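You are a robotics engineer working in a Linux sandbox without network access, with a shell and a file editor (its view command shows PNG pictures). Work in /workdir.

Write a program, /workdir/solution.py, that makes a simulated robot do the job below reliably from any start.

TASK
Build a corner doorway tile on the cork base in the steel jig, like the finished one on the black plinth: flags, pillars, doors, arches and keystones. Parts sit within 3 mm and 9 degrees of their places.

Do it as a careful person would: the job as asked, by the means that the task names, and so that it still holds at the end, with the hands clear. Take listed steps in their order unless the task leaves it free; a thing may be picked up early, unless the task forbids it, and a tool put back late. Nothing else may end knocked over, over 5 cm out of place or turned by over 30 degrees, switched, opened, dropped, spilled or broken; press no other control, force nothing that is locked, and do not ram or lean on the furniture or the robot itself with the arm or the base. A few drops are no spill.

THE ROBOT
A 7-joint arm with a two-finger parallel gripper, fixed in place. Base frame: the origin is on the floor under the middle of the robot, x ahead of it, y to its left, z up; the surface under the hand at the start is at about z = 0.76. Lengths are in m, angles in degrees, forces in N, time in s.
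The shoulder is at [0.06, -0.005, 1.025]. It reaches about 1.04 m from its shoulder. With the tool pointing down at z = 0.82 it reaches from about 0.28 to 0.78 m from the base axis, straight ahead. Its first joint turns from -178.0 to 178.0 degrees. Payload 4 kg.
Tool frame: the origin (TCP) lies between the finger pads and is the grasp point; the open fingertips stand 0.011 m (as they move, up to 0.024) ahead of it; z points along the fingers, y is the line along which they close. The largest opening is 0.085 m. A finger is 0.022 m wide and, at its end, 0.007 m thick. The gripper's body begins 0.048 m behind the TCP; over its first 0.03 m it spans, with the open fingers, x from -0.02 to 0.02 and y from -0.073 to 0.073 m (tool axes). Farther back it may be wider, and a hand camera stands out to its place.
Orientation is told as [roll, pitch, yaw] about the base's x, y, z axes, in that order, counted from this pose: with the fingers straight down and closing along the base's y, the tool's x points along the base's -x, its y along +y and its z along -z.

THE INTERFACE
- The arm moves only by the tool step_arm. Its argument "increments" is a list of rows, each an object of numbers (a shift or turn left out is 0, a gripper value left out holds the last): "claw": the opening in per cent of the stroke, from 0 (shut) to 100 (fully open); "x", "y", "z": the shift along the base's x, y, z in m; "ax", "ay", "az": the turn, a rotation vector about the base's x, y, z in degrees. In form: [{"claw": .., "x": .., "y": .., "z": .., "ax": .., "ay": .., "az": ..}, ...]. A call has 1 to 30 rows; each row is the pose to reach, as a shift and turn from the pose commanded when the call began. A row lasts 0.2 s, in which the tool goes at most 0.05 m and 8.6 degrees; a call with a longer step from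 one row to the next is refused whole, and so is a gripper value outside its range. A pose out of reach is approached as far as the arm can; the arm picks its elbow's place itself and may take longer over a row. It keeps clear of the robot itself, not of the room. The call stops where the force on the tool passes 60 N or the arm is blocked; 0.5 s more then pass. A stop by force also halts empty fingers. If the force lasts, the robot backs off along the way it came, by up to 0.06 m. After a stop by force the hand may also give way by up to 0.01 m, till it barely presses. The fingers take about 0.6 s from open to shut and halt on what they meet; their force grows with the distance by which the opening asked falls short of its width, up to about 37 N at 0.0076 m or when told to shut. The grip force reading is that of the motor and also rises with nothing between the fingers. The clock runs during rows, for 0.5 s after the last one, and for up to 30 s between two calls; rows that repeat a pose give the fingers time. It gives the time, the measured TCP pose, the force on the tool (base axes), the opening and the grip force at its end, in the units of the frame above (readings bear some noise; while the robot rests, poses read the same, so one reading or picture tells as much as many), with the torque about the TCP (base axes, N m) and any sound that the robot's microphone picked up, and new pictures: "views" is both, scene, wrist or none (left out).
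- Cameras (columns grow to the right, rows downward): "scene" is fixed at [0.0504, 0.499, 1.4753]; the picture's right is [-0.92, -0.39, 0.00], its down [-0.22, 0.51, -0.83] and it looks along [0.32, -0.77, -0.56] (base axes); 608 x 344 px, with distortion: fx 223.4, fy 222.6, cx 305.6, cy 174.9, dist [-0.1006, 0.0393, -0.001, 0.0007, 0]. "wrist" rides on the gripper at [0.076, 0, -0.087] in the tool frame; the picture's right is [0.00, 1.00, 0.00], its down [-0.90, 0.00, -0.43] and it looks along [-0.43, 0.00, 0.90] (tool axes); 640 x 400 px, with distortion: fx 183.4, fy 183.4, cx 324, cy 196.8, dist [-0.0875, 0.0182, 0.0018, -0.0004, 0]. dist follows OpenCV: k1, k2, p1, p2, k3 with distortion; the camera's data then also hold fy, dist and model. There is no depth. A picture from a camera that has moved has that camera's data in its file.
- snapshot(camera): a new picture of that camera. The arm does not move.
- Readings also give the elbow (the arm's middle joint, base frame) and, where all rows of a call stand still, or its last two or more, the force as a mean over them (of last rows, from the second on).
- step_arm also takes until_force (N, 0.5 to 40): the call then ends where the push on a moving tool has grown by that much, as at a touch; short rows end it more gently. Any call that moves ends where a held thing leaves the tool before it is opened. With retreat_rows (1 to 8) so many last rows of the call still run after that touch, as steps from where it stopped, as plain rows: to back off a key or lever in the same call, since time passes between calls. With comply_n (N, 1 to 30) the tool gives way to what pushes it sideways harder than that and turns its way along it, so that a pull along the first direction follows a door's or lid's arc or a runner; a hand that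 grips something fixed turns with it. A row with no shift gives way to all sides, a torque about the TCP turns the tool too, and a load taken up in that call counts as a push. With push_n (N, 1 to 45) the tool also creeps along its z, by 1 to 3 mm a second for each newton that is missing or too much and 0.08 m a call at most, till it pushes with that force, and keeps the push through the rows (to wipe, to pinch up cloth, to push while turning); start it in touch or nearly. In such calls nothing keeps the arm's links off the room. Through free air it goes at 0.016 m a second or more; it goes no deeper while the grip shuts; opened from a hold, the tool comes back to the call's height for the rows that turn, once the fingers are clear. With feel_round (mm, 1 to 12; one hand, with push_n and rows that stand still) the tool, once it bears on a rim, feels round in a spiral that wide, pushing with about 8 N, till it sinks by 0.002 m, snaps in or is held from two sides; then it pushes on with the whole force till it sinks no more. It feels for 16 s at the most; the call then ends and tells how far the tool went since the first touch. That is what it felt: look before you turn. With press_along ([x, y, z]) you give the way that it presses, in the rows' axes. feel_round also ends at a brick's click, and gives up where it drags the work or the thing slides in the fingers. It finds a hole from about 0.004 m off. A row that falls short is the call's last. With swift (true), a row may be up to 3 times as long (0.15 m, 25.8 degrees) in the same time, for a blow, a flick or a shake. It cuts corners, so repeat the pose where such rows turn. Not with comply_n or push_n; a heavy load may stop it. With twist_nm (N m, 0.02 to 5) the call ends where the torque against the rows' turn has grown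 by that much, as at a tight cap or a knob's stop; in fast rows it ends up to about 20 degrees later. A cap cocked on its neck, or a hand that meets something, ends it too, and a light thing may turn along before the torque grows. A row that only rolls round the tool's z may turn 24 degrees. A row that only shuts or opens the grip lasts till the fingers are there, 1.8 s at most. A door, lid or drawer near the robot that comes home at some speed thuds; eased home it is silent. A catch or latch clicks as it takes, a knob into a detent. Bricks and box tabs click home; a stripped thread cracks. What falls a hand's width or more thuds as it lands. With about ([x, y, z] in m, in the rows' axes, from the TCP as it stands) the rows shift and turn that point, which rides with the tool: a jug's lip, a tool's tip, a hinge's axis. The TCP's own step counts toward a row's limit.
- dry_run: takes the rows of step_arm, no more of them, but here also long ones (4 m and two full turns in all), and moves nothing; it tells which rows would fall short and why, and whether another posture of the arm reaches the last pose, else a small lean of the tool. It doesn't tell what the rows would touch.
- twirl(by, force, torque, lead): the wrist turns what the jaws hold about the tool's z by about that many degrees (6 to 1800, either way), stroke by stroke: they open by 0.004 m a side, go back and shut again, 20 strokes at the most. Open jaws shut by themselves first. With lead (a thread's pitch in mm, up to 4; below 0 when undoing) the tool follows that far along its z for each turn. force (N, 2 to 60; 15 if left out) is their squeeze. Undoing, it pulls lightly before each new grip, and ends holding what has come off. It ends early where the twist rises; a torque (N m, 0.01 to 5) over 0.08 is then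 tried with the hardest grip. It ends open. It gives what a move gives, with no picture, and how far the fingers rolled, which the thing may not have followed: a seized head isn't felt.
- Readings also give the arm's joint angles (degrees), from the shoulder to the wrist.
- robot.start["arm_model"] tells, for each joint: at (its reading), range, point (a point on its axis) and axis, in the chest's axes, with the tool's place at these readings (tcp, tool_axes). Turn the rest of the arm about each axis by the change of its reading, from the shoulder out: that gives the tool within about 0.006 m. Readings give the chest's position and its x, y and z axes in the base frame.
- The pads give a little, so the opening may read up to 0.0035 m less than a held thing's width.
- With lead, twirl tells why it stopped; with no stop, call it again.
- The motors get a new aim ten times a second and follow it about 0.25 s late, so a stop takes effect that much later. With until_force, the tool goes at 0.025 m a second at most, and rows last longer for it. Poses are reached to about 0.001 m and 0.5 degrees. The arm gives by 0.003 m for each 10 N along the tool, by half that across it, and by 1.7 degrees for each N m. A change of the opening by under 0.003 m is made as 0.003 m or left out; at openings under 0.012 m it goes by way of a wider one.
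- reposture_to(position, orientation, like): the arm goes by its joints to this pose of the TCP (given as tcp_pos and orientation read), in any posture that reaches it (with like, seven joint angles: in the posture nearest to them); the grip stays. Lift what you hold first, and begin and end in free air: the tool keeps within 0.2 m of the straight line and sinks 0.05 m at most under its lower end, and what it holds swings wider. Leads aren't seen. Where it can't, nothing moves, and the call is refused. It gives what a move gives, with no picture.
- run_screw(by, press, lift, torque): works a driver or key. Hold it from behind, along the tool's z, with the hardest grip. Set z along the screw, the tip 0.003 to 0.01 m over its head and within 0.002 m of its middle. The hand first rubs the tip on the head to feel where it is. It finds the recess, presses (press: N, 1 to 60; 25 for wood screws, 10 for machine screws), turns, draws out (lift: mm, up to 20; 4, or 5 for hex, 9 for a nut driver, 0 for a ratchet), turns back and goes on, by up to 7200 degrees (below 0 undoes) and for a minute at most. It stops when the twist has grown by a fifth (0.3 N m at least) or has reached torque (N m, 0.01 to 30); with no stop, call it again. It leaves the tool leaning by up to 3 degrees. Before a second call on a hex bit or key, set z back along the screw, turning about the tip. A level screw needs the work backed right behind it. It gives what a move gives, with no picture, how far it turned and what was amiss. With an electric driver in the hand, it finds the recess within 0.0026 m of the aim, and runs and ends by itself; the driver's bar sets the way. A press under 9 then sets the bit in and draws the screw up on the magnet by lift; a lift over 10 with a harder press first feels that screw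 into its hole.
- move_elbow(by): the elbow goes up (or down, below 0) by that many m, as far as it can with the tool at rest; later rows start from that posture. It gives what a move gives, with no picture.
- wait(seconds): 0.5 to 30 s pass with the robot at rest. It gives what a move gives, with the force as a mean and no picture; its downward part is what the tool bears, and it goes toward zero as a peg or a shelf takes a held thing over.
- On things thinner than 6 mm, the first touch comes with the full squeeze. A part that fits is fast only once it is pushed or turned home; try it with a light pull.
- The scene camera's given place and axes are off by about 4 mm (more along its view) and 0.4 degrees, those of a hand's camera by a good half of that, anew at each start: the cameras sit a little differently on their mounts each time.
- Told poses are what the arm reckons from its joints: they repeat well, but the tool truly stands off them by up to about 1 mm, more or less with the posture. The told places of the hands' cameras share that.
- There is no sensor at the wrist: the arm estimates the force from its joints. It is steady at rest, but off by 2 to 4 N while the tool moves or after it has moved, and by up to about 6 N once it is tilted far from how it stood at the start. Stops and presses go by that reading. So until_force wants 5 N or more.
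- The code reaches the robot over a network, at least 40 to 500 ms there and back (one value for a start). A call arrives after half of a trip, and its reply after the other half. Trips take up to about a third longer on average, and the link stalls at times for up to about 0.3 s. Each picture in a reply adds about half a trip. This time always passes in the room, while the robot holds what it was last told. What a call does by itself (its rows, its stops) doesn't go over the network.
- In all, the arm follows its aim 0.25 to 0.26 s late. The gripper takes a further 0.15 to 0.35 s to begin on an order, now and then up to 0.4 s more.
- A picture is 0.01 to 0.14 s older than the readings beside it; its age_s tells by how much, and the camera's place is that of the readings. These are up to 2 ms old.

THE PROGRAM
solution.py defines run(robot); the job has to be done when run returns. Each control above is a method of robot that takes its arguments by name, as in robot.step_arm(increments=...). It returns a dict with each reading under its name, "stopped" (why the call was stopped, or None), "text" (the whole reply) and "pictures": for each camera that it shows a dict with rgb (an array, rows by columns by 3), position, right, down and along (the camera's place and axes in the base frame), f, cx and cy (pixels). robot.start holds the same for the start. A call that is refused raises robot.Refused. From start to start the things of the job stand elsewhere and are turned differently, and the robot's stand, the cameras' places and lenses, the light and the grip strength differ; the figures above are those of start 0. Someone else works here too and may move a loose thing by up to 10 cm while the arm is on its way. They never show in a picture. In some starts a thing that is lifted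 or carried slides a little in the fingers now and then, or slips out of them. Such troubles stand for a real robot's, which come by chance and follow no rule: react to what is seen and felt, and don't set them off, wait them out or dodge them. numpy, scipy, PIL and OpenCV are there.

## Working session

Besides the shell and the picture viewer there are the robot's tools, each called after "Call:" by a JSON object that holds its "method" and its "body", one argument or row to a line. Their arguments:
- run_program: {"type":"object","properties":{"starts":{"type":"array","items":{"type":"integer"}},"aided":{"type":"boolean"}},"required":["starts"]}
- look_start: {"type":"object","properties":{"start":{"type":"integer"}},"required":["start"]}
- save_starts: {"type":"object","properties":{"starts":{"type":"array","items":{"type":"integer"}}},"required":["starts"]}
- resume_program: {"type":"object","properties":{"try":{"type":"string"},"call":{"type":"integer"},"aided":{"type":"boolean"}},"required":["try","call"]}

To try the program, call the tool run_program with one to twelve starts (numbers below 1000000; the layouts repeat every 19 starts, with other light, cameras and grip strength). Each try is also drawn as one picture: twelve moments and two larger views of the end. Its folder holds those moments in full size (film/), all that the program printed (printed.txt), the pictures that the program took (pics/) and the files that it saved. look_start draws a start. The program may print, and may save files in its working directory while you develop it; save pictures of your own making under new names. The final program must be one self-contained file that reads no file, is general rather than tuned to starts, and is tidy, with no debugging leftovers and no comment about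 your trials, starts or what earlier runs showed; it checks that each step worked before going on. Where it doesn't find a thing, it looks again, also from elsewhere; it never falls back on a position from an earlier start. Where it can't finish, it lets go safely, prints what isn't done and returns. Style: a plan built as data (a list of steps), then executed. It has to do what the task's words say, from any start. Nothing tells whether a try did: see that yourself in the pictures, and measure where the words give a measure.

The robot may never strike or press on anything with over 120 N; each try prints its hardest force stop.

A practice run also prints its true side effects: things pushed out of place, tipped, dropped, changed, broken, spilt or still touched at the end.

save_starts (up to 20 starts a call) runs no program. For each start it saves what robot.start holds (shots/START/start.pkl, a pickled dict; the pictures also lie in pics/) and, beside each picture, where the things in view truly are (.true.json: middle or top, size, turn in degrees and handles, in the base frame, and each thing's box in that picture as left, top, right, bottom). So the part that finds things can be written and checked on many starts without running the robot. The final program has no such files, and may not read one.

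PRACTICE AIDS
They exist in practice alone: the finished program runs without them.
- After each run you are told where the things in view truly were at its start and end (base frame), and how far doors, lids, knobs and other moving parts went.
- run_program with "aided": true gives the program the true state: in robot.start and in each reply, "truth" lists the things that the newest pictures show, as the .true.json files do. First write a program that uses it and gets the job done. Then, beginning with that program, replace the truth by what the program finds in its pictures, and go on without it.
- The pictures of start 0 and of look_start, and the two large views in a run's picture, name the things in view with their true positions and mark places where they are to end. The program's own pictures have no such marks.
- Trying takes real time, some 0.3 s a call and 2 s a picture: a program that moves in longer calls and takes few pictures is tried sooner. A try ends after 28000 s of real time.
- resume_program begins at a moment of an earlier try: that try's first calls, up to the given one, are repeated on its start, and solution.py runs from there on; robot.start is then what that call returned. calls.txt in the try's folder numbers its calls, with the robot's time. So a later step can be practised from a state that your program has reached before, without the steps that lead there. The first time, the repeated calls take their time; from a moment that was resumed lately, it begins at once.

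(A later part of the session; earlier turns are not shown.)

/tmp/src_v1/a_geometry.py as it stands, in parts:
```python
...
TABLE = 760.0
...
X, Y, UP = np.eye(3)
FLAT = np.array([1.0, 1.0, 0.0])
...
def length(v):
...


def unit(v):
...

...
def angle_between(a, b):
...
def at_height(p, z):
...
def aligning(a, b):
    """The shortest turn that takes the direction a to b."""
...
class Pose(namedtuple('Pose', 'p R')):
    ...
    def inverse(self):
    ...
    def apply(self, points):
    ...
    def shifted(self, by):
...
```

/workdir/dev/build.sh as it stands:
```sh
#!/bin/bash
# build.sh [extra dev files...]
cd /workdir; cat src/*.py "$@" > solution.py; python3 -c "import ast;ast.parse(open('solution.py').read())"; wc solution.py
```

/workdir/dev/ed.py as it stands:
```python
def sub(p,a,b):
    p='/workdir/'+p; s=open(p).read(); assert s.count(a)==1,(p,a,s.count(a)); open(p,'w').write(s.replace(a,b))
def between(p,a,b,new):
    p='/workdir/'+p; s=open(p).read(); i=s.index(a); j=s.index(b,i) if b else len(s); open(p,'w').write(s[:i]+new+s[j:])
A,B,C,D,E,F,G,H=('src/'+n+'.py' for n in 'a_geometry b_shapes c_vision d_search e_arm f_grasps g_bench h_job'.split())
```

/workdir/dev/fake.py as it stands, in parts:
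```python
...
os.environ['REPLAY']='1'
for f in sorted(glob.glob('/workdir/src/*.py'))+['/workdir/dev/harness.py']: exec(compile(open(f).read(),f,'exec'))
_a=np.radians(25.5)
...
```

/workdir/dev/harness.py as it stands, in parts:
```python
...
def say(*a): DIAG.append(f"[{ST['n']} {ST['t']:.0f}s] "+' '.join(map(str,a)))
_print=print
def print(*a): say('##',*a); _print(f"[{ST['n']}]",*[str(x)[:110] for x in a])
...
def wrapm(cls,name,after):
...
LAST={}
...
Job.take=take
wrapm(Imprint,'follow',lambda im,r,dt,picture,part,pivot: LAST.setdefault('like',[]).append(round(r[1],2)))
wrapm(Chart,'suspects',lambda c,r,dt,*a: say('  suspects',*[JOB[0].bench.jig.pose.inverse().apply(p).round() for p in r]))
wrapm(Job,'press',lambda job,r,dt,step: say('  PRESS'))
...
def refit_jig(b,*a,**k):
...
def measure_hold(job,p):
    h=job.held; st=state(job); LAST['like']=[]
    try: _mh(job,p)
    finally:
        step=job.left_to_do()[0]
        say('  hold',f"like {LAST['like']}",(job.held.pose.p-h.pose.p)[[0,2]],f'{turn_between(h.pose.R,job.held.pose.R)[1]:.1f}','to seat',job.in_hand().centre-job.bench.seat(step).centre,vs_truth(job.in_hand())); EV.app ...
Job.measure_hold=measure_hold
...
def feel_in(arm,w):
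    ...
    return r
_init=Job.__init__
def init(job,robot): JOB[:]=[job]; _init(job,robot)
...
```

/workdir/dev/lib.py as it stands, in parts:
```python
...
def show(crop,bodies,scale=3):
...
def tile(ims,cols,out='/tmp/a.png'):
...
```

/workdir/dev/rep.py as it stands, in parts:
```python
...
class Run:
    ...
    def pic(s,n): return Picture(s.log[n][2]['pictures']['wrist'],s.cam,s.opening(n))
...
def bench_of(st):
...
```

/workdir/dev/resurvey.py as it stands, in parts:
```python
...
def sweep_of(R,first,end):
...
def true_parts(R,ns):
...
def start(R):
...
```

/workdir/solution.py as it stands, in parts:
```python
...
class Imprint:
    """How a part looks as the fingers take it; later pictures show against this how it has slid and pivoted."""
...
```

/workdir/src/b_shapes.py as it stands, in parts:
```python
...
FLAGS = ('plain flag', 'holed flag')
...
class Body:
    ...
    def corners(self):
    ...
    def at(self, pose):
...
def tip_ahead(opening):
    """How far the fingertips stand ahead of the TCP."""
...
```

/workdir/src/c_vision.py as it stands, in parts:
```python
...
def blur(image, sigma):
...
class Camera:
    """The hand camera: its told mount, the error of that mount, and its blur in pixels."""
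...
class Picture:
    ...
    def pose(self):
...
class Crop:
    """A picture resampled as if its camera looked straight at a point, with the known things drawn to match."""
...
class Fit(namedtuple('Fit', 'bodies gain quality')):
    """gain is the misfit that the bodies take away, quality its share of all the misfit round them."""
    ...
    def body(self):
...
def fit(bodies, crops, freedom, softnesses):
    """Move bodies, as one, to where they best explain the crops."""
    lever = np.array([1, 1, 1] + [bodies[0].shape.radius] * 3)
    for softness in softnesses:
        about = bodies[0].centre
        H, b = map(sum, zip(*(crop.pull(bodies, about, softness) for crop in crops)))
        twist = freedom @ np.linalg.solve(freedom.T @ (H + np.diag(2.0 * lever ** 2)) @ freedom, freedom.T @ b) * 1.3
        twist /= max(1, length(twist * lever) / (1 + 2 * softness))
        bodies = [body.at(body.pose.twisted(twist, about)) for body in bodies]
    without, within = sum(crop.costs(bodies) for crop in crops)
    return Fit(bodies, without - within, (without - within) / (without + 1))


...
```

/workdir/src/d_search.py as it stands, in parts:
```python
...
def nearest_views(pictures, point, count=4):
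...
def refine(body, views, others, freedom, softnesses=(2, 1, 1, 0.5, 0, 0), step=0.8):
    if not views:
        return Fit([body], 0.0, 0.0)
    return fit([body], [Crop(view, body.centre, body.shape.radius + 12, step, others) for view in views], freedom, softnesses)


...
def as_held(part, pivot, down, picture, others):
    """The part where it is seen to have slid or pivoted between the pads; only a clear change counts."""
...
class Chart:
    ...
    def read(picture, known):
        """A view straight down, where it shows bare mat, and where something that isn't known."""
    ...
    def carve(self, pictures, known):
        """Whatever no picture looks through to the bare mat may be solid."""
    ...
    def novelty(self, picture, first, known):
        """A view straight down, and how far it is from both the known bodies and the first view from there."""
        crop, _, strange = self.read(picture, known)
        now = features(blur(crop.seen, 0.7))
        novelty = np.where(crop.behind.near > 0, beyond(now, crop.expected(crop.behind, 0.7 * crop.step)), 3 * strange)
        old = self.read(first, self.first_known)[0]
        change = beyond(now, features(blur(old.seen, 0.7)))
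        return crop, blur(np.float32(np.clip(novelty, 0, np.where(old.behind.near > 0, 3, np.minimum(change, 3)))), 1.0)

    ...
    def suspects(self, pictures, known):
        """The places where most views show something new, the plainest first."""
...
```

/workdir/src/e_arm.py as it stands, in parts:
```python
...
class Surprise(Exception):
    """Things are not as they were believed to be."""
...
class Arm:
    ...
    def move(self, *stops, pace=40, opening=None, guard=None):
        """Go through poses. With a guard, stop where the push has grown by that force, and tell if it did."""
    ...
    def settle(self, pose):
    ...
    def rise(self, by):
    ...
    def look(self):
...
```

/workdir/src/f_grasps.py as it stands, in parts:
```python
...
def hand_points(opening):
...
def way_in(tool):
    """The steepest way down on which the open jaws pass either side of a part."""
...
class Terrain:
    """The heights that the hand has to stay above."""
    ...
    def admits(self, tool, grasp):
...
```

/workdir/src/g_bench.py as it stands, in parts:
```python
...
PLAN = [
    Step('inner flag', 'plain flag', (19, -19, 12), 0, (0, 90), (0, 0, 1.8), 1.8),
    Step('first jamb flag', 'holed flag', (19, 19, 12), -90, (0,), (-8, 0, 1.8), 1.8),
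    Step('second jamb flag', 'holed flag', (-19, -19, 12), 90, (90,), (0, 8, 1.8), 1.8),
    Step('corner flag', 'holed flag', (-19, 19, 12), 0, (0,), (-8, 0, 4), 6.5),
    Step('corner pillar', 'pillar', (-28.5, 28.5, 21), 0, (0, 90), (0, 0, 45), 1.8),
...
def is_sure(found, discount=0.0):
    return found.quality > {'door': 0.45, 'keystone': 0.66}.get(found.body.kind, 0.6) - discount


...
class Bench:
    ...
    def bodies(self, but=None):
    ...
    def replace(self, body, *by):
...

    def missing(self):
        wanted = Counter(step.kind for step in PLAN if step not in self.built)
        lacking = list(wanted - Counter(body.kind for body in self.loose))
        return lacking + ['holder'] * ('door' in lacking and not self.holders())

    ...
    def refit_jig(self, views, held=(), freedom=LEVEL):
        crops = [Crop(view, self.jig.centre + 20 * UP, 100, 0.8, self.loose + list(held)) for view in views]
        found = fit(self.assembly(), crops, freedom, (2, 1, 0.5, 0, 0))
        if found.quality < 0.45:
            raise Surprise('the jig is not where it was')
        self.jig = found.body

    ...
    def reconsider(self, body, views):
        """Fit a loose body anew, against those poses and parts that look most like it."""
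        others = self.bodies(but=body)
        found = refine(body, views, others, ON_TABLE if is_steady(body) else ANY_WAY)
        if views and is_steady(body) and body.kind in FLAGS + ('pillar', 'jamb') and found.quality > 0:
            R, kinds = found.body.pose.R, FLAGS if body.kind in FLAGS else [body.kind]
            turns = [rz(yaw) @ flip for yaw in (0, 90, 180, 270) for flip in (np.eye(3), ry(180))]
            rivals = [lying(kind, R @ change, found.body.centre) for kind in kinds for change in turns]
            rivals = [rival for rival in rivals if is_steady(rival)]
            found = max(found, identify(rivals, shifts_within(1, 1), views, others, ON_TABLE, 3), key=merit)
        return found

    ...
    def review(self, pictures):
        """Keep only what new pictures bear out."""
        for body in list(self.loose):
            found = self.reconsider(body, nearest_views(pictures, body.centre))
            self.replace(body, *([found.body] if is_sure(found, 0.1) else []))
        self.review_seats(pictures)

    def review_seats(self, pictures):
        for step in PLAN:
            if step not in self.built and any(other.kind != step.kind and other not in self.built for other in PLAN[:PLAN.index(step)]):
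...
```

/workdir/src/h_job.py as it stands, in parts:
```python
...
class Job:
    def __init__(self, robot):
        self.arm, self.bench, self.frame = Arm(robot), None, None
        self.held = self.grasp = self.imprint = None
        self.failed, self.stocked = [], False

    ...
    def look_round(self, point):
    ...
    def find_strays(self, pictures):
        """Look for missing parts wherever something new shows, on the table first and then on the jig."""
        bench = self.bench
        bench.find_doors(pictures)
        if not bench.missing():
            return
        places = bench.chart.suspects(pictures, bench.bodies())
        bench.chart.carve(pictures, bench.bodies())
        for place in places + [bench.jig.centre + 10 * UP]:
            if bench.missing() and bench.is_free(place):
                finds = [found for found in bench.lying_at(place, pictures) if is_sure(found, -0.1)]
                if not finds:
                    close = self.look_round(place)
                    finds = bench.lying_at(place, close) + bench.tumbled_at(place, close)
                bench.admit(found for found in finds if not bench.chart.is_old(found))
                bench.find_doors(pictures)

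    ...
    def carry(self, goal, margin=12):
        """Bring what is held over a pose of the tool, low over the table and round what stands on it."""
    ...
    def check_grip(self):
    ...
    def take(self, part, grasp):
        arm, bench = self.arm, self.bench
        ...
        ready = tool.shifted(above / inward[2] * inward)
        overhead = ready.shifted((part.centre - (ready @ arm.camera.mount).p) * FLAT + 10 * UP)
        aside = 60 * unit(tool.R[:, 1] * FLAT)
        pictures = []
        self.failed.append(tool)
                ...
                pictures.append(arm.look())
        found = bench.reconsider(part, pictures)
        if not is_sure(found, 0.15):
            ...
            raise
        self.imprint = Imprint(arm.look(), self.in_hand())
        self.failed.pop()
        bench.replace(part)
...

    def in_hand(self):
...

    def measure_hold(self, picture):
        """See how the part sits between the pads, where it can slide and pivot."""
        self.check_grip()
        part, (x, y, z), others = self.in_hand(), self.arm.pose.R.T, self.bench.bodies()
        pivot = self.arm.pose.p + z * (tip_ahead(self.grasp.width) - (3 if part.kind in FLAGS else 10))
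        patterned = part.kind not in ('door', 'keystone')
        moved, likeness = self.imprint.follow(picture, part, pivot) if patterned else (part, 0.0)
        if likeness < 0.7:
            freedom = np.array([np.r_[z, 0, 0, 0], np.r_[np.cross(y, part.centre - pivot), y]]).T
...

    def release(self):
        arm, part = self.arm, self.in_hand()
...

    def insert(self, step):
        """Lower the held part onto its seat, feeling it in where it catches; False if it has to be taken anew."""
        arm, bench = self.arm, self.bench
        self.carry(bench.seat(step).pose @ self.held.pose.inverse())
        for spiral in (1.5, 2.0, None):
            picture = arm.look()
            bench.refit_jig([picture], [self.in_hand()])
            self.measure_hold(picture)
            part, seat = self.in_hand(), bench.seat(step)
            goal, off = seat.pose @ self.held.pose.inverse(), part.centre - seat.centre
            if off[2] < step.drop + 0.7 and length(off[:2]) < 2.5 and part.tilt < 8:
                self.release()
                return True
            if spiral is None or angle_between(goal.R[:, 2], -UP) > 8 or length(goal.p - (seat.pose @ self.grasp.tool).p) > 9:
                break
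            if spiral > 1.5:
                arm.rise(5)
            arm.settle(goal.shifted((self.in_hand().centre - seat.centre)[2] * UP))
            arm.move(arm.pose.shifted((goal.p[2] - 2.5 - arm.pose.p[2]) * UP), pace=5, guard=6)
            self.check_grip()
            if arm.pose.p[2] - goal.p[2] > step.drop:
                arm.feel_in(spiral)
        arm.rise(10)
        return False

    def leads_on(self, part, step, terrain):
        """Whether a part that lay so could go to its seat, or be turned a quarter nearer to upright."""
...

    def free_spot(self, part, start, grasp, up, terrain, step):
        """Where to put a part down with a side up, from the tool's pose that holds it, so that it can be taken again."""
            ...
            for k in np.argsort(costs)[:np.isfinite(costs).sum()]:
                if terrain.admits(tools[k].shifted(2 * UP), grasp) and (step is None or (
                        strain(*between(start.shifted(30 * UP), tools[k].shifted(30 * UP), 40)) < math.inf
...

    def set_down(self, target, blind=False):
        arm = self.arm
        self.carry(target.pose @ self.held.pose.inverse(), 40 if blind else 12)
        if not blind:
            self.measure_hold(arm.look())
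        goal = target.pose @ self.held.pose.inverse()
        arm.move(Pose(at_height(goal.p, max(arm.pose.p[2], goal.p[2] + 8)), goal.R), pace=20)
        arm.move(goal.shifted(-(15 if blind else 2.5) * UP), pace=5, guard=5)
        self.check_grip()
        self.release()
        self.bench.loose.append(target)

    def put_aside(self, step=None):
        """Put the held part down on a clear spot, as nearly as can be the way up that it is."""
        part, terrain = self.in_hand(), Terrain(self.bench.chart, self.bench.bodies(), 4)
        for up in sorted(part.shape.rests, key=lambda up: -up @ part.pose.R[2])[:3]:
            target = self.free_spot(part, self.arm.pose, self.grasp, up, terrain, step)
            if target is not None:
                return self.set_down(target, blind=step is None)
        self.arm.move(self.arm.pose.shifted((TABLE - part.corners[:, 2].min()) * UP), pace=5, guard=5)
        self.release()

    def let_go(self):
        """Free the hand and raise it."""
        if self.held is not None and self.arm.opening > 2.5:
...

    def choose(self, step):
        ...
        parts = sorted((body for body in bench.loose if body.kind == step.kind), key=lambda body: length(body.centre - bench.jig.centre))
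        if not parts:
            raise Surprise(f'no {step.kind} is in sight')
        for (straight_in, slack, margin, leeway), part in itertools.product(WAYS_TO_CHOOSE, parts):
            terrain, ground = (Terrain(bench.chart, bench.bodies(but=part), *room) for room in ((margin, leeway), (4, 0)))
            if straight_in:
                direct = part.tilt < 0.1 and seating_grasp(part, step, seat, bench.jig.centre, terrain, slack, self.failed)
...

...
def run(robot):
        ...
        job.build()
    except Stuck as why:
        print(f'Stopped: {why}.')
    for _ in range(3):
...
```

```bash
cd /workdir && export OMP_NUM_THREADS=1 OPENBLAS_NUM_THREADS=1 && python3 - <<'E'
exec(open('dev/ed.py').read())
sub(H,"self.held = self.grasp = self.imprint = None","self.held = self.grasp = None")
sub(H,"""        overhead = ready.shifted((part.centre - (ready @ arm.camera.mount).p) * FLAT + 10 * UP)
        aside = 60 * unit(tool.R[:, 1] * FLAT)
""","""        plumb = aligning(tool.R[:, 2], -UP) @ tool.R
        overhead = Pose(at_height(part.centre - plumb @ Camera.mount.p, part.corners[:, 2].max() + 45), plumb)
        aside = 60 * plumb[:, 1]
""")
sub(H,"found = bench.reconsider(part, pictures)","found = bench.reconsider(part, nearest_views(pictures, part.centre))")
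sub(H,"        self.imprint = Imprint(arm.look(), self.in_hand())\n","")
between(H,"    def measure_hold(self, picture):","    def release(self):",'''    def measure_hold(self, picture):
        self.check_grip()
        tool = self.arm.pose
        pivot = tool.apply(UP * (tip_ahead(self.grasp.width) - (3 if self.held.kind in FLAGS else 10)))
        part = as_held(self.in_hand(), pivot, way_in(tool), picture, self.bench.bodies())
        self.held = part.at(tool.inverse() @ part.pose)

''')
between(H,"    def insert(self, step):","    def leads_on(",'''    def insert(self, step):
        """Lower the held part onto its seat, feeling it in where it catches; False if it has to be taken anew."""
        arm, bench = self.arm, self.bench
        for spiral in (1.5, 2.0, 2.5):
            self.carry(bench.seat(step).pose @ self.held.pose.inverse(), 12 if step.kind in FLAGS else 18)
            picture = arm.look()
            bench.refit_jig([picture], [self.in_hand()])
            self.measure_hold(picture)
            seat = bench.seat(step)
            goal = seat.pose @ self.held.pose.inverse()
            if angle_between(goal.R[:, 2], -UP) > 9:
                return False
            arm.settle(goal.shifted((self.in_hand().centre - seat.centre)[2] * UP))
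            arm.move(arm.pose.shifted((goal.p[2] - 2.5 - arm.pose.p[2]) * UP), pace=5, guard=6)
            self.check_grip()
            if arm.pose.p[2] - goal.p[2] > step.drop:
                arm.feel_in(spiral)
                self.check_grip()
            off = arm.pose.p - goal.p
            if off[2] < max(step.drop + 0.7, 3.5) and length(off[:2]) < 3.5:
                self.release()
                return True
            arm.rise(10)
        return False

''')
sub(H,"""                if terrain.admits(tools[k].shifted(2 * UP), grasp) and (step is None or (""","""                lift = max(2, TABLE + 1 - tools[k].apply(hand_points(round(grasp.opening)))[:, 2].min())
                if lift < 8 and terrain.admits(tools[k].shifted(lift * UP), grasp) and (step is None or (""")
between(H,"    def set_down(self, target","    def let_go(self):",'''    def set_down(self, target, blind=False):
        arm = self.arm
        self.carry(target.pose @ self.held.pose.inverse(), 40 if blind else 14)
        if not blind:
            self.measure_hold(arm.look())
        goal = target.pose @ self.held.pose.inverse()
        arm.move(Pose(at_height(goal.p, max(arm.pose.p[2], goal.p[2] + 8)), goal.R), pace=20)
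        arm.move(goal.shifted(-(15 if blind else 6) * UP), pace=5, guard=5)
        self.check_grip()
        self.release()
        self.bench.loose.append(target)

    def put_aside(self, step=None):
        """Put the held part down on a clear spot, as nearly as can be the way up that it is."""
        part, terrain = self.in_hand(), Terrain(self.bench.chart, self.bench.bodies(), 4)
        ups = [up for up in part.shape.rests if angle_between(part.pose.R @ up, UP) < 60]
        for up, then in itertools.product(sorted(ups, key=lambda up: -up @ part.pose.R[2]), (step, None)):
            target = self.free_spot(part, self.arm.pose, self.grasp, up, terrain, then)
            if target is not None:
                return self.set_down(target, blind=step is None)
        self.arm.move(self.arm.pose.shifted((TABLE - part.corners[:, 2].min()) * UP), pace=5, guard=5)
        self.release()

''')
sub(H,"""        if not parts:
            raise Surprise(f'no {step.kind} is in sight')
""","""        if not parts:
            raise Surprise(f'no {step.kind} is in sight')
        if length((parts[0].centre - bench.jig.centre)[:2]) < 70:
            parts = parts[:1]
""")
sub(H,"""                    close = self.look_round(place)
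                    finds = bench.lying_at""","""                    close = self.look_round(place)
                    if length((place - bench.jig.centre)[:2]) < 60:
                        bench.review_seats(close)
                    finds = bench.lying_at""")
sub(G,"""    return found.quality > {'door': 0.45, 'keystone': 0.66}.get(found.body.kind, 0.6) - discount""",
"""    usual = {'door': 0.45, 'keystone': 0.66}.get(found.body.kind, 0.6 if found.body.tilt < 5 else 0.5)
    return found.quality > usual - discount""")
sub(G,"""        crops = [Crop(view, self.jig.centre + 20 * UP, 100, 0.8, self.loose + list(held)) for view in views]
""","""        crops = [Crop(view, self.jig.centre + 20 * UP, 100, 0.8, self.loose + list(held)) for view in views]
""")
sub(C,'''    lever = np.array([1, 1, 1] + [bodies[0].shape.radius] * 3)
''','''    if not crops:
        return Fit(bodies, 0.0, 0.0)
    lever = np.array([1, 1, 1] + [bodies[0].shape.radius] * 3)
''')
sub(D,"""    if not views:
        return Fit([body], 0.0, 0.0)
""","")
sub('dev/harness.py',"wrapm(Imprint,'follow',lambda im,r,dt,picture,part,pivot: LAST.setdefault('like',[]).append(round(r[1],2)))\n","")
sub('dev/harness.py',"""say('  hold',f"like {LAST['like']}",""","""say('  hold','same' if length(job.held.pose.p-h.pose.p)<.01 else 'CHANGED',""")
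E
cat dev/resurvey.py | cut -c1-240; grep -n "survey\|##\|suspects\|  id" runs/015_start100/diag.txt | cut -c1-220 | head -40
```

```text
"""resurvey.py RUN [k...]: replay the first survey and later ones from a harness log."""
exec(open('/workdir/dev/rep.py').read())
def sweep_of(R,first,end):
    c=[n for n in R.pics(0,end+1)]; P=lambda n:told_pose(R.log[n][2]['pictures']['wrist']).p
    for i in range(len(c)-15,-1,-1):
        if all(length(P(a)-P(b))<6 for a,b in zip(c[i:i+15],first)): return c[i:i+15],c[i+15:]
def true_parts(R,ns):
    return {(KIND[t['name']],tuple(t['centre']),t['tilt']) for n in ns for t in R.truth(n) if t['name'] in KIND}
def report(f,T,b):
    t=min([t for t in T if t[0]==f.body.kind] or [('',(0,0,0),0)],key=lambda t:length(np.array(t[1])*1000-f.body.centre))
    return f"{f.body.kind} q {f.quality:.2f} at {b.jig.pose.inverse().apply(f.body.centre).round()} up {f.body.pose.R[2]} tilt {f.body.tilt:.0f}/{t[2]} err {length(np.array(t[1])*1000-f.body.centre):.1f}"
def start(R):
    S=[e[1] for e in R.ev if e[0]=='survey']; allp=R.pics(1,S[0]['n']+1)
    k=next(i for i in range(len(allp)) if i>=7 and abs(R.pic(allp[i]).tool.p[2]-925)<4); first=allp[k:k+15]
    pics=[R.pic(n) for n in allp[k-8:k+15]]; b=Bench(Body('jig',Pose(*S[0]['jig']))); b.chart=Chart(b.jig.pose.p,pics)
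    return S,first,pics,b
if not globals().get('LIB'):
    R=Run(sys.argv[1]); S,first,pics,b=start(R); ks=[int(k) for k in sys.argv[2:]]
    if 0 in ks:
        T=true_parts(R,first); adm=b.admit
        def admit(fs):
            for f in sorted(fs,key=lambda f:-f.quality):
                if f.quality>.3 and b.is_free(f.body.centre): print('  ',report(f,T,b))
            adm(fs)
        b.admit=admit; t=time.time(); b.take_stock(pics); print('missing',b.missing(),time.time()-t)
    chart=b.chart; b0=bench_of(S[0]); chart.first_views=[R.pic(n) for n in first]; chart.first_known=b0.bodies(); chart.carve(pics,b0.bodies())
    for k in ks:
        if k==0: continue
        ns,close=sweep_of(R,first,S[k]['n']); pics=[R.pic(n) for n in ns]; T=true_parts(R,ns)
        b=bench_of(S[k]); b.chart=chart; prev=bench_of(S[k-1])
        b.loose=[x for x in b.loose if any(o.kind==x.kind and length(o.centre-x.centre)<4 for o in prev.loose) and any(length(np.array(t[1])*1000-x.centre)<6 for t in T)]
        print('survey',k,'missing',b.missing(),[(t[0],b.jig.pose.inverse().apply(np.array(t[1])*1000).round(),t[2]) for t in T if t[0]!='jig' and all(length(np.array(t[1])*1000-x.centre)>4 for x in b.bodies())])
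        t=time.time()
        for place in chart.suspects(pics,b.bodies()):
            print(' suspect',b.jig.pose.inverse().apply(place).round(),f'{time.time()-t:.0f}s')
            cl=[R.pic(n) for n in close]
            for f in b.lying_at(place,pics+cl)+(b.tumbled_at(place,pics+cl) if os.environ.get('TUMBLE') else []): print('    ',report(f,T,b))
2:[50 80s] survey 38s cpu missing [] built 0 cam [-0.8  0.4  0.4 -0.1 -0.1 -0. ] 0.65 []
6:[62 133s] ## inner flag: stopped in row 7: the held thing left the tool; the commanded pose is now the measured one
7:[63 135s] ## inner flag: the plain flag is not in the fingers as it should be
10:[95 180s]   suspects [-108.   -4.    7.] [-403.   84.   27.] [-326.  161.   28.] [205.  -9.  24.] [205. -39.  27.] [175. -42.  22.]
11:[95 180s]     id plain flag q 0.81 g 7339 [-108.   -4.    4.] [0. 0. 1.]
12:[95 180s] survey 12s cpu missing [] built 0 cam [-0.8  0.4  0.4 -0.1 -0.1 -0. ] 0.65 []
27:[140 275s] ## regrasp first jamb flag
28:[142 283s]     id holed flag q 0.36 g 473 [318. -58.  32.] [-0.9 -0.  -0.4]
35:[161 319s] ## regrasp first jamb flag
36:[164 329s]     id holed flag q 0.37 g 478 [410. -26.  32.] [-0.9 -0.  -0.3]
49:[213 420s]     id holed flag q 0.57 g 1515 [18. 18. 18.] [-0.2 -0.   1. ]
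53:[222 432s]     id holed flag q 0.68 g 1607 [19. 18. 19.] [-0.2  0.   1. ]
57:[231 451s] ## first jamb flag: a loose part has moved
63:[263 495s]   suspects [403. -29.   8.] [-191.  118.    6.] [-20.   1.  20.] [205. -12.  24.] [176. -48.  23.] [205. -43.  26.]
64:[263 495s]     id holed flag q 0.81 g 8341 [404. -30.   4.] [0. 0. 1.]
65:[272 526s]     id holed flag q 0.31 g 2874 [-199.  113.   -6.] [-0.3 -0.7 -0.7]
66:[304 647s] survey 89s cpu missing ['holed flag'] built 2 cam [-0.8  0.4  0.4 -0.1 -0.1 -0. ] 0.65 [('pla', 333, -64, 18, 90)]
71:[320 694s]     id holed flag q 0.43 g 645 [-20. -17.  50.] [ 0.  -0.1  1. ]
75:[328 720s]     id holed flag q 0.62 g 1326 [-19. -18.  16.] [ 0.  -0.1  1. ]
79:[338 738s] ## corner flag: no holed flag is in sight
85:[370 782s]   suspects [-190.  117.    7.] [-15.  13.  20.] [206. -12.  24.] [182. -54.  23.] [205. -43.  26.] [327. -63.  18.]
86:[380 814s]     id holed flag q 0.31 g 2855 [-199.  113.   -6.] [-0.3 -0.7 -0.7]
87:[412 942s] survey 94s cpu missing ['holed flag'] built 3 cam [-0.8  0.4  0.4 -0.1 -0.1 -0. ] 0.65 [('pla', 333, -64, 18, 90)]
88:[412 942s] ## corner flag: no holed flag is in sight
94:[445 1005s]   suspects [-190.  118.    7.] [206. -13.  25.] [-15.  12.  20.] [181. -53.  23.] [205. -42.  26.] [326. -61.  20.]
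95:[454 1036s]     id holed flag q 0.30 g 2812 [-199.  113.   -6.] [-0.3 -0.7 -0.7]
96:[486 1161s] survey 86s cpu missing ['holed flag'] built 3 cam [-0.8  0.4  0.4 -0.1 -0.1 -0. ] 0.65 [('pla', 333, -64, 18, 90)]
97:[486 1161s] ## corner flag: no holed flag is in sight
103:[519 1218s]   suspects [-190.  117.    7.] [205. -12.  24.] [-15.  13.  20.] [181. -53.  23.] [205. -43.  27.] [326. -61.  23.]
104:[528 1246s]     id holed flag q 0.30 g 2794 [-199.  113.   -6.] [-0.3 -0.7 -0.7]
105:[560 1373s] survey 92s cpu missing ['holed flag'] built 3 cam [-0.8  0.4  0.4 -0.1 -0.1 -0. ] 0.65 [('pla', 333, -64, 18, 90)]
106:[560 1373s] ## corner flag: no holed flag is in sight
112:[593 1434s]   suspects [-190.  118.    7.] [-14.  12.  20.] [205. -13.  25.] [181. -53.  23.] [206. -43.  27.] [326. -61.  20.]
113:[602 1466s]     id holed flag q 0.30 g 2794 [-199.  113.   -6.] [-0.3 -0.7 -0.7]
114:[634 1584s] survey 82s cpu missing ['holed flag'] built 3 cam [-0.8  0.4  0.4 -0.1 -0.1 -0. ] 0.65 [('pla', 333, -64, 18, 90)]
115:[634 1584s] ## corner flag: no holed flag is in sight
121:[667 1644s]   suspects [-191.  117.    7.] [-15.  12.  20.] [205. -12.  24.] [180. -52.  23.] [205. -42.  27.] [326. -61.  21.]
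122:[676 1673s]     id holed flag q 0.31 g 2848 [-199.  114.   -6.] [-0.4 -0.7 -0.7]
123:[708 1792s] survey 82s cpu missing ['holed flag'] built 3 cam [-0.8  0.4  0.4 -0.1 -0.1 -0. ] 0.65 [('pla', 333, -64, 18, 90)]
124:[708 1792s] ## corner flag: no holed flag is in sight
```

```bash
cd /workdir && export OMP_NUM_THREADS=1 OPENBLAS_NUM_THREADS=1 && python3 - <<'E'
exec(open('dev/ed.py').read())
sub(G,"""            R, kinds = found.body.pose.R, FLAGS if body.kind in FLAGS else [body.kind]
""","""            R, kinds = found.body.pose.R, [kind for kind in FLAGS if kind in self.wanted()] if body.kind in FLAGS else [body.kind]
""")
sub(G,"""    def missing(self):
        wanted = Counter(step.kind for step in PLAN if step not in self.built)
        lacking = list(wanted - Counter(body.kind for body in self.loose))
""","""    def wanted(self):
        return Counter(step.kind for step in PLAN if step not in self.built)

    def missing(self):
        lacking = list(self.wanted() - Counter(body.kind for body in self.loose))
""")
sub(G,"""[kind for kind in FLAGS if kind in self.wanted()] if body.kind in FLAGS else [body.kind]""","""[kind for kind in FLAGS if kind == body.kind or kind in self.wanted()] if body.kind in FLAGS else [body.kind]""")
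E
cat > dev/v5.py <<'E'
LIB=1
exec(open('/workdir/dev/resurvey.py').read())
R=Run(sys.argv[1]); S,first,pics,b=start(R); k=int(sys.argv[2]); chart=b.chart; b0=bench_of(S[0]); chart.first_views=[R.pic(n) for n in first]; chart.first_known=b0.bodies(); chart.carve(pics,b0.bodies())
ns,close=sweep_of(R,first,S[k]['n']); pics=[R.pic(n) for n in ns]; b=bench_of(S[k]); b.chart=chart
print([(t[0],b.jig.pose.inverse().apply(np.array(t[1])*1000).round(),t[2]) for t in true_parts(R,ns) if 'flag' in t[0]])
print([(x.kind,b.jig.pose.inverse().apply(x.centre).round()) for x in b.loose])
ims=[]
for p in chart.suspects(pics,b.bodies()):
    print(b.jig.pose.inverse().apply(p).round())
    for V in (nearest_views(pics,p)[0],nearest_views(chart.first_views,p)[0]): ims.append(show(Crop(V,p,50,1,b.bodies()),[],2))
tile(ims,2)
E
python3 dev/v5.py 015_start100 3
```

```text
[('holed flag', array([-17., -20.,  16.]), 0), ('plain flag', array([ 21., -19.,  16.]), 0), ('holed flag', array([335., -66.,  18.]), 90), ('holed flag', array([20., 18., 16.]), 0)]
[('keystone', array([ 110., -113.,    8.])), ('keystone', array([-207.,   68.,    8.])), ('arch', array([  38., -125.,   13.])), ('holder', array([212., -35.,   9.])), ('jamb', array([ 147., -153.,   28.])), ('jamb', array([ 370., -169.,   28.])), ('arch', array([ 199., -150.,   13.])), ('pillar', array([ 259., -124.,   38.])), ('door', array([200., -52.,  34.])), ('door', array([225., -18.,  34.])), ('plain flag', array([333., -64.,  18.]))]
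[-190.  117.    6.]
[206. -12.  25.]
[182. -54.  23.]
[-15.  12.  19.]
[205. -43.  27.]
[326. -72.  11.]
```

View /tmp/a.png

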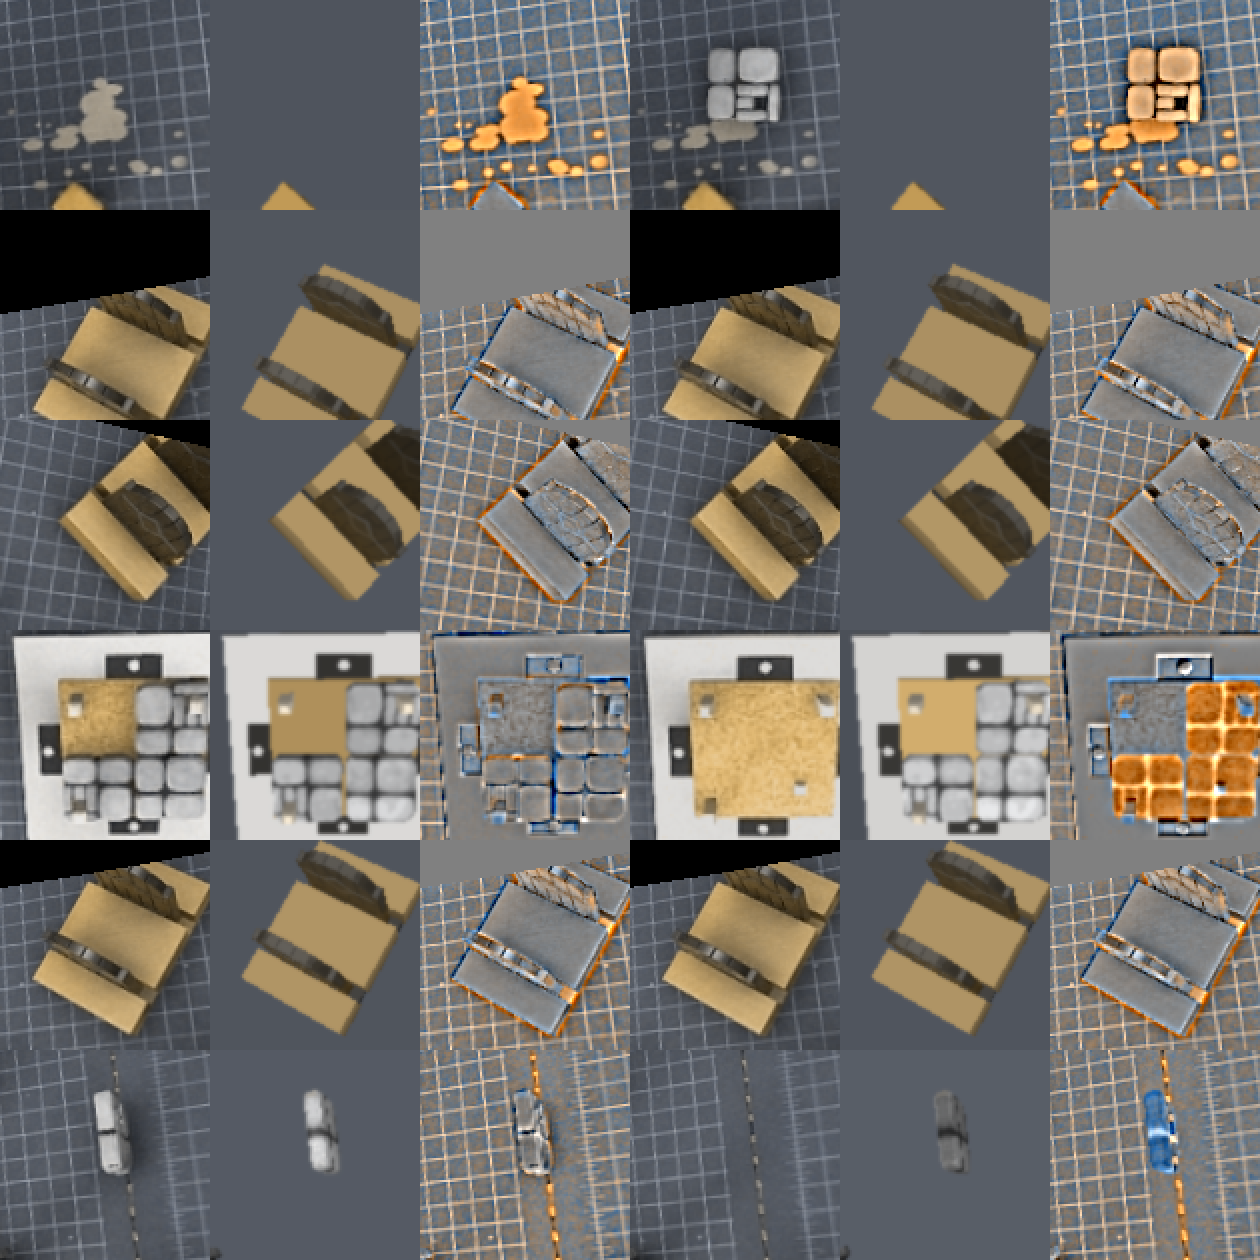

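```bash
cd /workdir && export OMP_NUM_THREADS=1 OPENBLAS_NUM_THREADS=1 && python3 - <<'E'
exec(open('dev/ed.py').read())
sub(D,"""        return crop, blur(np.float32(np.clip(novelty, 0, np.where(old.behind.near > 0, 3, np.minimum(change, 3)))), 1.0)""",
"""        vacated = (old.behind.near > 0) & (crop.behind.near == 0)
        return crop, blur(np.float32(np.minimum(np.minimum(novelty, 3), np.where(vacated, 3, change))), 1.0)""")
E
grep  "survey\|##" runs/015_start213/diag.txt | cut -c1-220 | head -24; python3 dev/resurvey.py 015_start213 1 2 3 & python3 dev/resurvey.py 015_start100 2 3 > /tmp/l1.txt; wait; cat /tmp/l1.txt
```

```text
[51 74s] survey 39s cpu missing [] built 0 cam [ 2.3 -2.  -1.2  0.1 -0.  -0.1] 0.95 []
[96 177s] ## regrasp first jamb flag
[138 248s] ## regrasp first jamb flag
[171 296s] ## first jamb flag: stopped in row 14: the held thing left the tool; the commanded pose is now the measured one
[252 498s] survey 103s cpu missing ['holed flag'] built 1 cam [ 2.3 -2.  -1.2  0.1 -0.  -0.1] 0.95 [('pla', 356, 21, 18, 90), ('hol', -6, 18, 24, 30)]
[285 561s] ## first jamb flag: stopped in row 10: the held thing left the tool; the commanded pose is now the measured one
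[367 765s] survey 105s cpu missing ['holed flag'] built 1 cam [ 2.3 -2.  -1.2  0.1 -0.  -0.1] 0.95 [('pla', 356, 21, 18, 90), ('hol', 14, 21, 27, 44), ('hol', -72, 2, 9, 16)]
[473 948s] ## corner flag: no holed flag is in sight
[549 1126s] survey 83s cpu missing ['holed flag'] built 3 cam [ 2.3 -2.  -1.2  0.1 -0.  -0.1] 0.95 [('pla', 356, 23, 18, 90)]
[549 1126s] ## corner flag: no holed flag is in sight
[624 1335s] survey 93s cpu missing ['holed flag'] built 3 cam [ 2.3 -2.  -1.2  0.1 -0.  -0.1] 0.95 [('pla', 356, 23, 18, 90)]
[624 1335s] ## corner flag: no holed flag is in sight
[708 1547s] survey 91s cpu missing ['holed flag'] built 3 cam [ 2.3 -2.  -1.2  0.1 -0.  -0.1] 0.95 [('pla', 356, 23, 18, 90)]
[708 1547s] ## corner flag: no holed flag is in sight
[783 1748s] survey 88s cpu missing ['holed flag'] built 3 cam [ 2.3 -2.  -1.2  0.1 -0.  -0.1] 0.95 [('pla', 356, 23, 18, 90)]
[783 1748s] ## corner flag: no holed flag is in sight
[784 1764s] ## Stopped: DEV LIMIT.
[785 1765s] ## Not done: corner flag, corner pillar, first jamb, second jamb, first door, second door, first arch, second arch, first keystone, second keystone
survey 1 missing ['holed flag'] [('holed flag', array([356.,  20.,  18.]), 90), ('holed flag', array([14., 20., 27.]), 43), ('holed flag', array([-7., 18., 25.]), 31)]
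 suspect [ 4. 18. 20.] 4s
     holed flag q 0.00 at [-5. 18.  4.] up [ 0.  0. -1.] tilt 180/31 err 21.3
 suspect [-334.  -12.   79.] 7s
     holed flag q 0.31 at [-359.  -22.   18.] up [ 0. -1.  0.] tilt 90/31 err 354.7
 suspect [-197.  111.    7.] 10s
     holed flag q 0.16 at [-195.  108.   18.] up [ 0. -1.  0.] tilt 90/31 err 209.2
 suspect [361.  21.  11.] 13s
     holed flag q 0.70 at [356.  20.  18.] up [-1.  0.  0.] tilt 90/90 err 0.5
 suspect [387.  21.   5.] 17s
     holed flag q 0.70 at [356.  20.  18.] up [-1.  0.  0.] tilt 90/90 err 0.5
 suspect [-177.  102.   23.] 20s
     holed flag q 0.16 at [-196.  109.   18.] up [ 0. -1.  0.] tilt 90/31 err 209.9
survey 2 missing ['holed flag'] [('holed flag', array([13., 20., 27.]), 43), ('holed flag', array([-72.,   2.,  10.]), 16)]
 suspect [15. 19. 20.] 3s
     holed flag q 0.00 at [19. 19.  4.] up [ 0.  0. -1.] tilt 180/43 err 24.1
 suspect [-75.   4.   8.] 6s
     holed flag q 0.52 at [-72.   3.   4.] up [0. 0. 1.] tilt 0/16 err 6.3
 suspect [-197.  111.    7.] 9s
     holed flag q 0.09 at [-194.  108.   18.] up [1. 0. 0.] tilt 90/16 err 162.3
 suspect [-37.  19.  32.] 11s
     holed flag q 0.27 at [-61.   9.  18.] up [-1.  0.  0.] tilt 90/16 err 15.1
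 suspect [42. 30. 26.] 14s
     holed flag q 0.40 at [15. 21. 18.] up [ 0. -1.  0.] tilt 90/43 err 8.9
 suspect [-175.  103.   19.] 17s
     holed flag q 0.08 at [-195.  109.   18.] up [ 0. -1.  0.] tilt 90/16 err 164.0
survey 3 missing ['holed flag'] []
 suspect [-346.  -34.   59.] 3s
     holed flag q 0.24 at [-318.  -29.    4.] up [ 0.  0. -1.] tilt 180/0 err 299.3
 suspect [-198.  111.    7.] 6s
     holed flag q 0.12 at [-202.  111.    4.] up [0. 0. 1.] tilt 0/0 err 225.5
 suspect [-2.  2. 22.] 8s
     holed flag q 0.00 at [-2.  2.  4.] up [0. 0. 1.] tilt 0/0 err 29.3
 suspect [341.  17.  15.] 10s
     holed flag q 0.00 at [341.  17.   4.] up [0. 0. 1.] tilt 0/90 err 20.9
 suspect [-177.  101.   23.] 13s
     holed flag q 0.17 at [-197.  109.   18.] up [1. 0. 0.] tilt 90/0 err 219.7
 suspect [-173.  121.   15.] 15s
     holed flag q 0.15 at [-198.  112.   18.] up [1. 0. 0.] tilt 90/0 err 222.2
survey 2 missing ['holed flag'] [('holed flag', array([406., -32.,   4.]), 0), ('holed flag', array([334., -67.,  18.]), 90)]
 suspect [403. -29.   8.] 4s
     holed flag q 0.80 at [404. -30.   4.] up [0. 0. 1.] tilt 0/0 err 2.4
 suspect [337. -66.  10.] 8s
     holed flag q 0.64 at [333. -65.  18.] up [-1.  0.  0.] tilt 90/90 err 2.2
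 suspect [-339.  156.   55.] 11s
     holed flag q 0.18 at [-331.  163.    4.] up [0. 0. 1.] tilt 0/0 err 380.5
 suspect [-190.  118.    6.] 14s
     holed flag q 0.06 at [-199.  114.    4.] up [0. 0. 1.] tilt 0/0 err 239.9
 suspect [363. -74.   3.] 17s
     holed flag q 0.63 at [333. -65.  18.] up [-1.  0.  0.] tilt 90/90 err 2.0
 suspect [-3. -3. 18.] 19s
     holed flag q 0.00 at [-3. -3.  4.] up [0. 0. 1.] tilt 0/0 err 33.5
survey 3 missing ['holed flag'] []
 suspect [-391.   94.   26.] 3s
     holed flag q 0.15 at [-374.  115.    4.] up [ 0.  0. -1.] tilt 180/0 err 381.6
 suspect [-190.  117.    6.] 5s
     holed flag q 0.06 at [-199.  113.    4.] up [0. 0. 1.] tilt 0/0 err 225.9
 suspect [ -9. -25.  24.] 8s
     holed flag q 0.00 at [ -9. -25.   4.] up [0. 0. 1.] tilt 0/0 err 15.3
 suspect [-5.  4. 20.] 10s
     holed flag q 0.00 at [-5.  4.  4.] up [0. 0. 1.] tilt 0/0 err 29.6
 suspect [326. -72.  11.] 13s
     holed flag q 0.00 at [326. -72.   4.] up [0. 0. 1.] tilt 0/90 err 17.5
 suspect [-169.  114.   15.] 15s
     holed flag q 0.02 at [-197.  114.    4.] up [ 0.  0. -1.] tilt 180/0 err 224.6
```

```bash
cd /workdir && export OMP_NUM_THREADS=1 OPENBLAS_NUM_THREADS=1 && python3 - <<'E'
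exec(open('dev/ed.py').read())
sub(G,"""            self.replace(body, *([found.body] if is_sure(found, 0.1) else []))
        self.review_seats(pictures)
""","""            self.replace(body, *([found.body] if is_sure(found, 0.1) else []))
        self.review_seats(pictures)
        surplus = Counter(body.kind for body in self.loose) - self.wanted() - Counter(['holder'])
        self.loose = [body for body in self.loose if body.kind not in surplus]
""")
sub(H,"""    except Stuck as why:
        print(f'Stopped: {why}.')""","""    except Exception as why:
        print(f'Stopped: {why}.')""")
sub('dev/harness.py',"_init=Job.__init__","""_build=Job.build
def build(job):
    try: _build(job)
    except Stuck: raise
    except Exception: _print(traceback.format_exc()[-1200:]); say(traceback.format_exc()); raise
Job.build=build
_init=Job.__init__""")
E
cat dev/fake.py | cut -c1-220; dev/build.sh dev/harness.py; time python3 dev/fake.py 015_start209 | tail; grep -c . /tmp/fake015_start209.txt; grep "##\|CHANGED\|FEEL" /tmp/fake015_start209.txt | head
```

```text
"""A kinematic stand-in for the robot, for finding logic errors.  fake.py RUN [drop calls...]"""
import sys,os,glob,pickle
os.environ['REPLAY']='1'
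for f in sorted(glob.glob('/workdir/src/*.py'))+['/workdir/dev/harness.py']: exec(compile(open(f).read(),f,'exec'))
_a=np.radians(25.5)
MOUNT=Pose(np.array([76.,0,-87]),np.column_stack([[0,1,0],[-np.cos(_a),0,-np.sin(_a)],[-np.sin(_a),0,np.cos(_a)]]))
K=np.array([[183.4,0,324],[0,183.4,196.8],[0,0,1]]); DIST=[-0.0875,0.0182,0.0018,-0.0004,0]
uv=np.stack(np.meshgrid(np.arange(640),np.arange(400)),-1).reshape(-1,1,2).astype(np.float32)
RAYS=cv2.undistortPointsIter(uv,K,np.array(DIST),None,None,(3,50,1e-6)).reshape(400,640,2)
class Fake:
    class Refused(Exception): pass
    def __init__(s,log,drops,seed=0):
        T={(t['name'],tuple(t['centre'])):t for l in log for t in l['truth']}.values(); s.B=[]; s.drops=drops; s.rng=np.random.default_rng(seed)
        for t in T:
            k=KIND.get(t['name'])
            if k is None:
                if 'size' not in t: continue
                a,b,c=np.array(t['size'])*500; k=t['name']; PIECES['holder'],old=[box((-a,a),(-b,b),(0,2*c),(1.6,.6))],PIECES['holder']; SHAPES[k]=Shape('holder'); PIECES['holder']=old
            s.B.append(Body(k,level_pose(t['centre'][0]*1000,t['centre'][1]*1000,t['foot_top_z'][0]*1000,t['yaw'])))
        s.jig=[b for b in s.B if b.kind=='jig'][0]; s.held=None; s.w=85; s.t=0; s.grips=0
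        az=heading(s.jig.centre-SHOULDER)+25; s.pose=Pose(at_height(SHOULDER+rz(az)@X*420,1060),facing(az+100)); s.start=s.reply(pic=True)
    def reply(s,stopped=None,pic=False):
        r=dict(stopped=stopped,time_s=s.t,tcp_pos=(s.pose.p/1000).tolist(),orientation=Rotation.from_matrix(s.pose.R@DOWN).as_euler('xyz',degrees=True).tolist(),grip_width=s.w/1000); r['joint angles']=posture(s.pose).tol
        if pic:
            eye=s.pose@MOUNT; c=Crop.__new__(Crop); c.frame=eye; c.focal=200; c.half=480; c.slopes=np.arange(-480,481,dtype=np.float32)/200
            c.rays=np.stack(np.broadcast_arrays(c.slopes,c.slopes[:,None],np.float32(1)),-1); size=(961,961)
            B=[b for b in s.B+([s.held.at(s.pose@s.held.pose)] if s.held else []) if eye.inverse().apply(b.corners)[:,2].min()>5]
            d=c.rays@eye.R.T; g=s.jig.pose.inverse().apply(eye.p+d*((TABLE-eye.p[2])/np.minimum(d[...,2:],-1e-3)))
            col=np.where(((g[...,1]>-200)&(g[...,1]<380)&(g[...,0]>-480))[...,None],np.float32(MAT),np.float32((1.1,.5)))
            im=c.draw(Layer(np.zeros(size,np.float32),col,np.zeros(size,int)),B).colour
            im=cv2.remap(blur(im,.7),np.float32(RAYS*200+480),None,cv2.INTER_LINEAR)
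            rgb=np.dstack([im[...,0]+im[...,1]/2,im[...,0],im[...,0]-im[...,1]/2])*[70,76,88]+s.rng.normal(0,1.5,(400,640,3))
            r['pictures']={'wrist':dict(rgb=np.clip(rgb,0,255).astype(np.uint8),position=eye.p/1000,right=eye.R[:,0],down=eye.R[:,1],along=eye.R[:,2],f=183.4,fy=183.4,cx=324,cy=196.8,dist=DIST)}
        return r
    def snapshot(s,camera): return s.reply(pic=True)
    def reposture_to(s,position,orientation,like):
        s.pose=Pose(np.array(position)*1000,Rotation.from_euler('xyz',orientation,degrees=True).as_matrix()@DOWN); return s.reply()
    def floor(s,b):
        for st in PLAN:
            seat=s.jig.pose@level_pose(*st.place,st.yaw)
            if st.kind==b.kind and length((seat.p-b.pose.p)[:2])<3 and abs(seat.p[2]-b.pose.p[2])<10: return seat.p[2]
        return TABLE
    def step_arm(s,increments,until_force=None,**kw):
        assert 1<=len(increments)<=30; p0=s.pose
        for r in increments:
            new=Pose(p0.p+[r.get(k,0)*1000 for k in 'xyz'],turn([r.get(k,0) for k in('ax','ay','az')])@p0.R); s.t+=.2
            assert length(new.p-s.pose.p)<=50 and length(turn_between(s.pose.R,new.R))<=8.6
            q=posture(new)
            if not(3<q[3]<145 and abs(q[5])<117 and abs(q[6])<175): say('LIMIT',q)
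            down=new.p[2]<s.pose.p[2]; s.pose=new
            pts=s.pose.apply(hand_points(round(s.w)))
            if s.held: pts=np.vstack([pts,(s.pose@s.held.pose).apply(s.held.shape.skin[::9])])
            for b in s.B:
                m=pts[np.linalg.norm(pts-b.centre,axis=1)<b.shape.radius]
                if len(m) and not until_force and b.shape.outside_by(b.pose.inverse().apply(m)).min()<-1 and b.kind!='jig' and not (s.held and b.kind=='holder'): say('HIT',b.kind,s.pose.p)
            if s.held:
                b=s.held.at(s.pose@s.held.pose); gap=b.corners[:,2].min()-s.floor(b)
                if gap<0 and down: s.pose=s.pose.shifted(-gap*UP); return s.reply('the force on the tool changed')
                if s.grips in s.drops and gap>11:
                    s.drops.remove(s.grips); s.held=None; s.w=0
                    for _ in range(200):
                        n=lying(b.kind,rz(s.rng.uniform(0,360))@aligning(b.shape.rests[s.rng.integers(1,len(b.shape.rests))],UP),b.centre+s.rng.normal(0,40,3))
                        if all(o.shape.outside_by(o.pose.inverse().apply(n.pose.apply(n.shape.skin[::9]))).min()>2 for o in s.B) and s.jig.pose.inverse().apply(n.centre)[1]>-170: break
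                    s.B.append(n); say('DROPPED',n.kind,s.jig.pose.inverse().apply(n.centre),n.pose.R[2]); return s.reply('the held thing left the tool')
            if 'claw' in r:
                w=r['claw']*.85
                if s.held and w>s.w+1:
                    b=s.held.at(s.pose@s.held.pose); up=max(b.shape.rests,key=lambda u:u@b.pose.R[2]); n=lying(b.kind,aligning(b.pose.R@up,UP)@b.pose.R,b.centre)
                    s.B.append(n.at(n.pose.shifted((s.floor(b)-TABLE)*UP))); s.held=None
                elif not s.held and w<s.w:
                    for b in s.B:
                        if b.shape.rests[1:]:
                            h=s.pose.inverse()@b.pose; k=h.apply(b.shape.skin); k=k[(abs(k[:,0])<11)&(k[:,2]<tip_ahead(np.ptp(k[:,1])/2))&(k[:,2]>-20)]
                            if len(k) and np.abs(k[:,1]).max()<s.w/2+.5 and np.ptp(k[:,1])>w:
                                w=np.ptp(k[:,1]); s.held=b.at(h.shifted(-Y*(k[:,1].max()+k[:,1].min())/2)); s.B.remove(b); s.grips+=1; break
                s.w=w
        return s.reply()
if __name__=='__main__':
    log=pickle.load(open(glob.glob(f'/workdir/runs/01[12]_start{sys.argv[1]}/log.pkl')[-1],'rb'))
    run(Fake(log,[int(x) for x in sys.argv[2:]],int(sys.argv[1]))); open(f'/tmp/fake{sys.argv[1]}.txt','w').write('\n'.join(DIAG)+'\n')
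 1812  9898 98214 solution.pyTraceback (most recent call last):
  File "/workdir/dev/fake.py", line 79, in <module>
    log=pickle.load(open(glob.glob(f'/workdir/runs/01[12]_start{sys.argv[1]}/log.pkl')[-1],'rb'))
                         ~~~~~~~~~~~~~~~~~~~~~~~~~~~~~~~~~~~~~~~~~~~~~~~~~~~~~~~~~~~~~^^^^
IndexError: list index out of range

real	0m0.932s
user	0m0.800s
sys	0m0.093s
grep: /tmp/fake015_start209.txt: No such file or directory
grep: /tmp/fake015_start209.txt: No such file or directory
```

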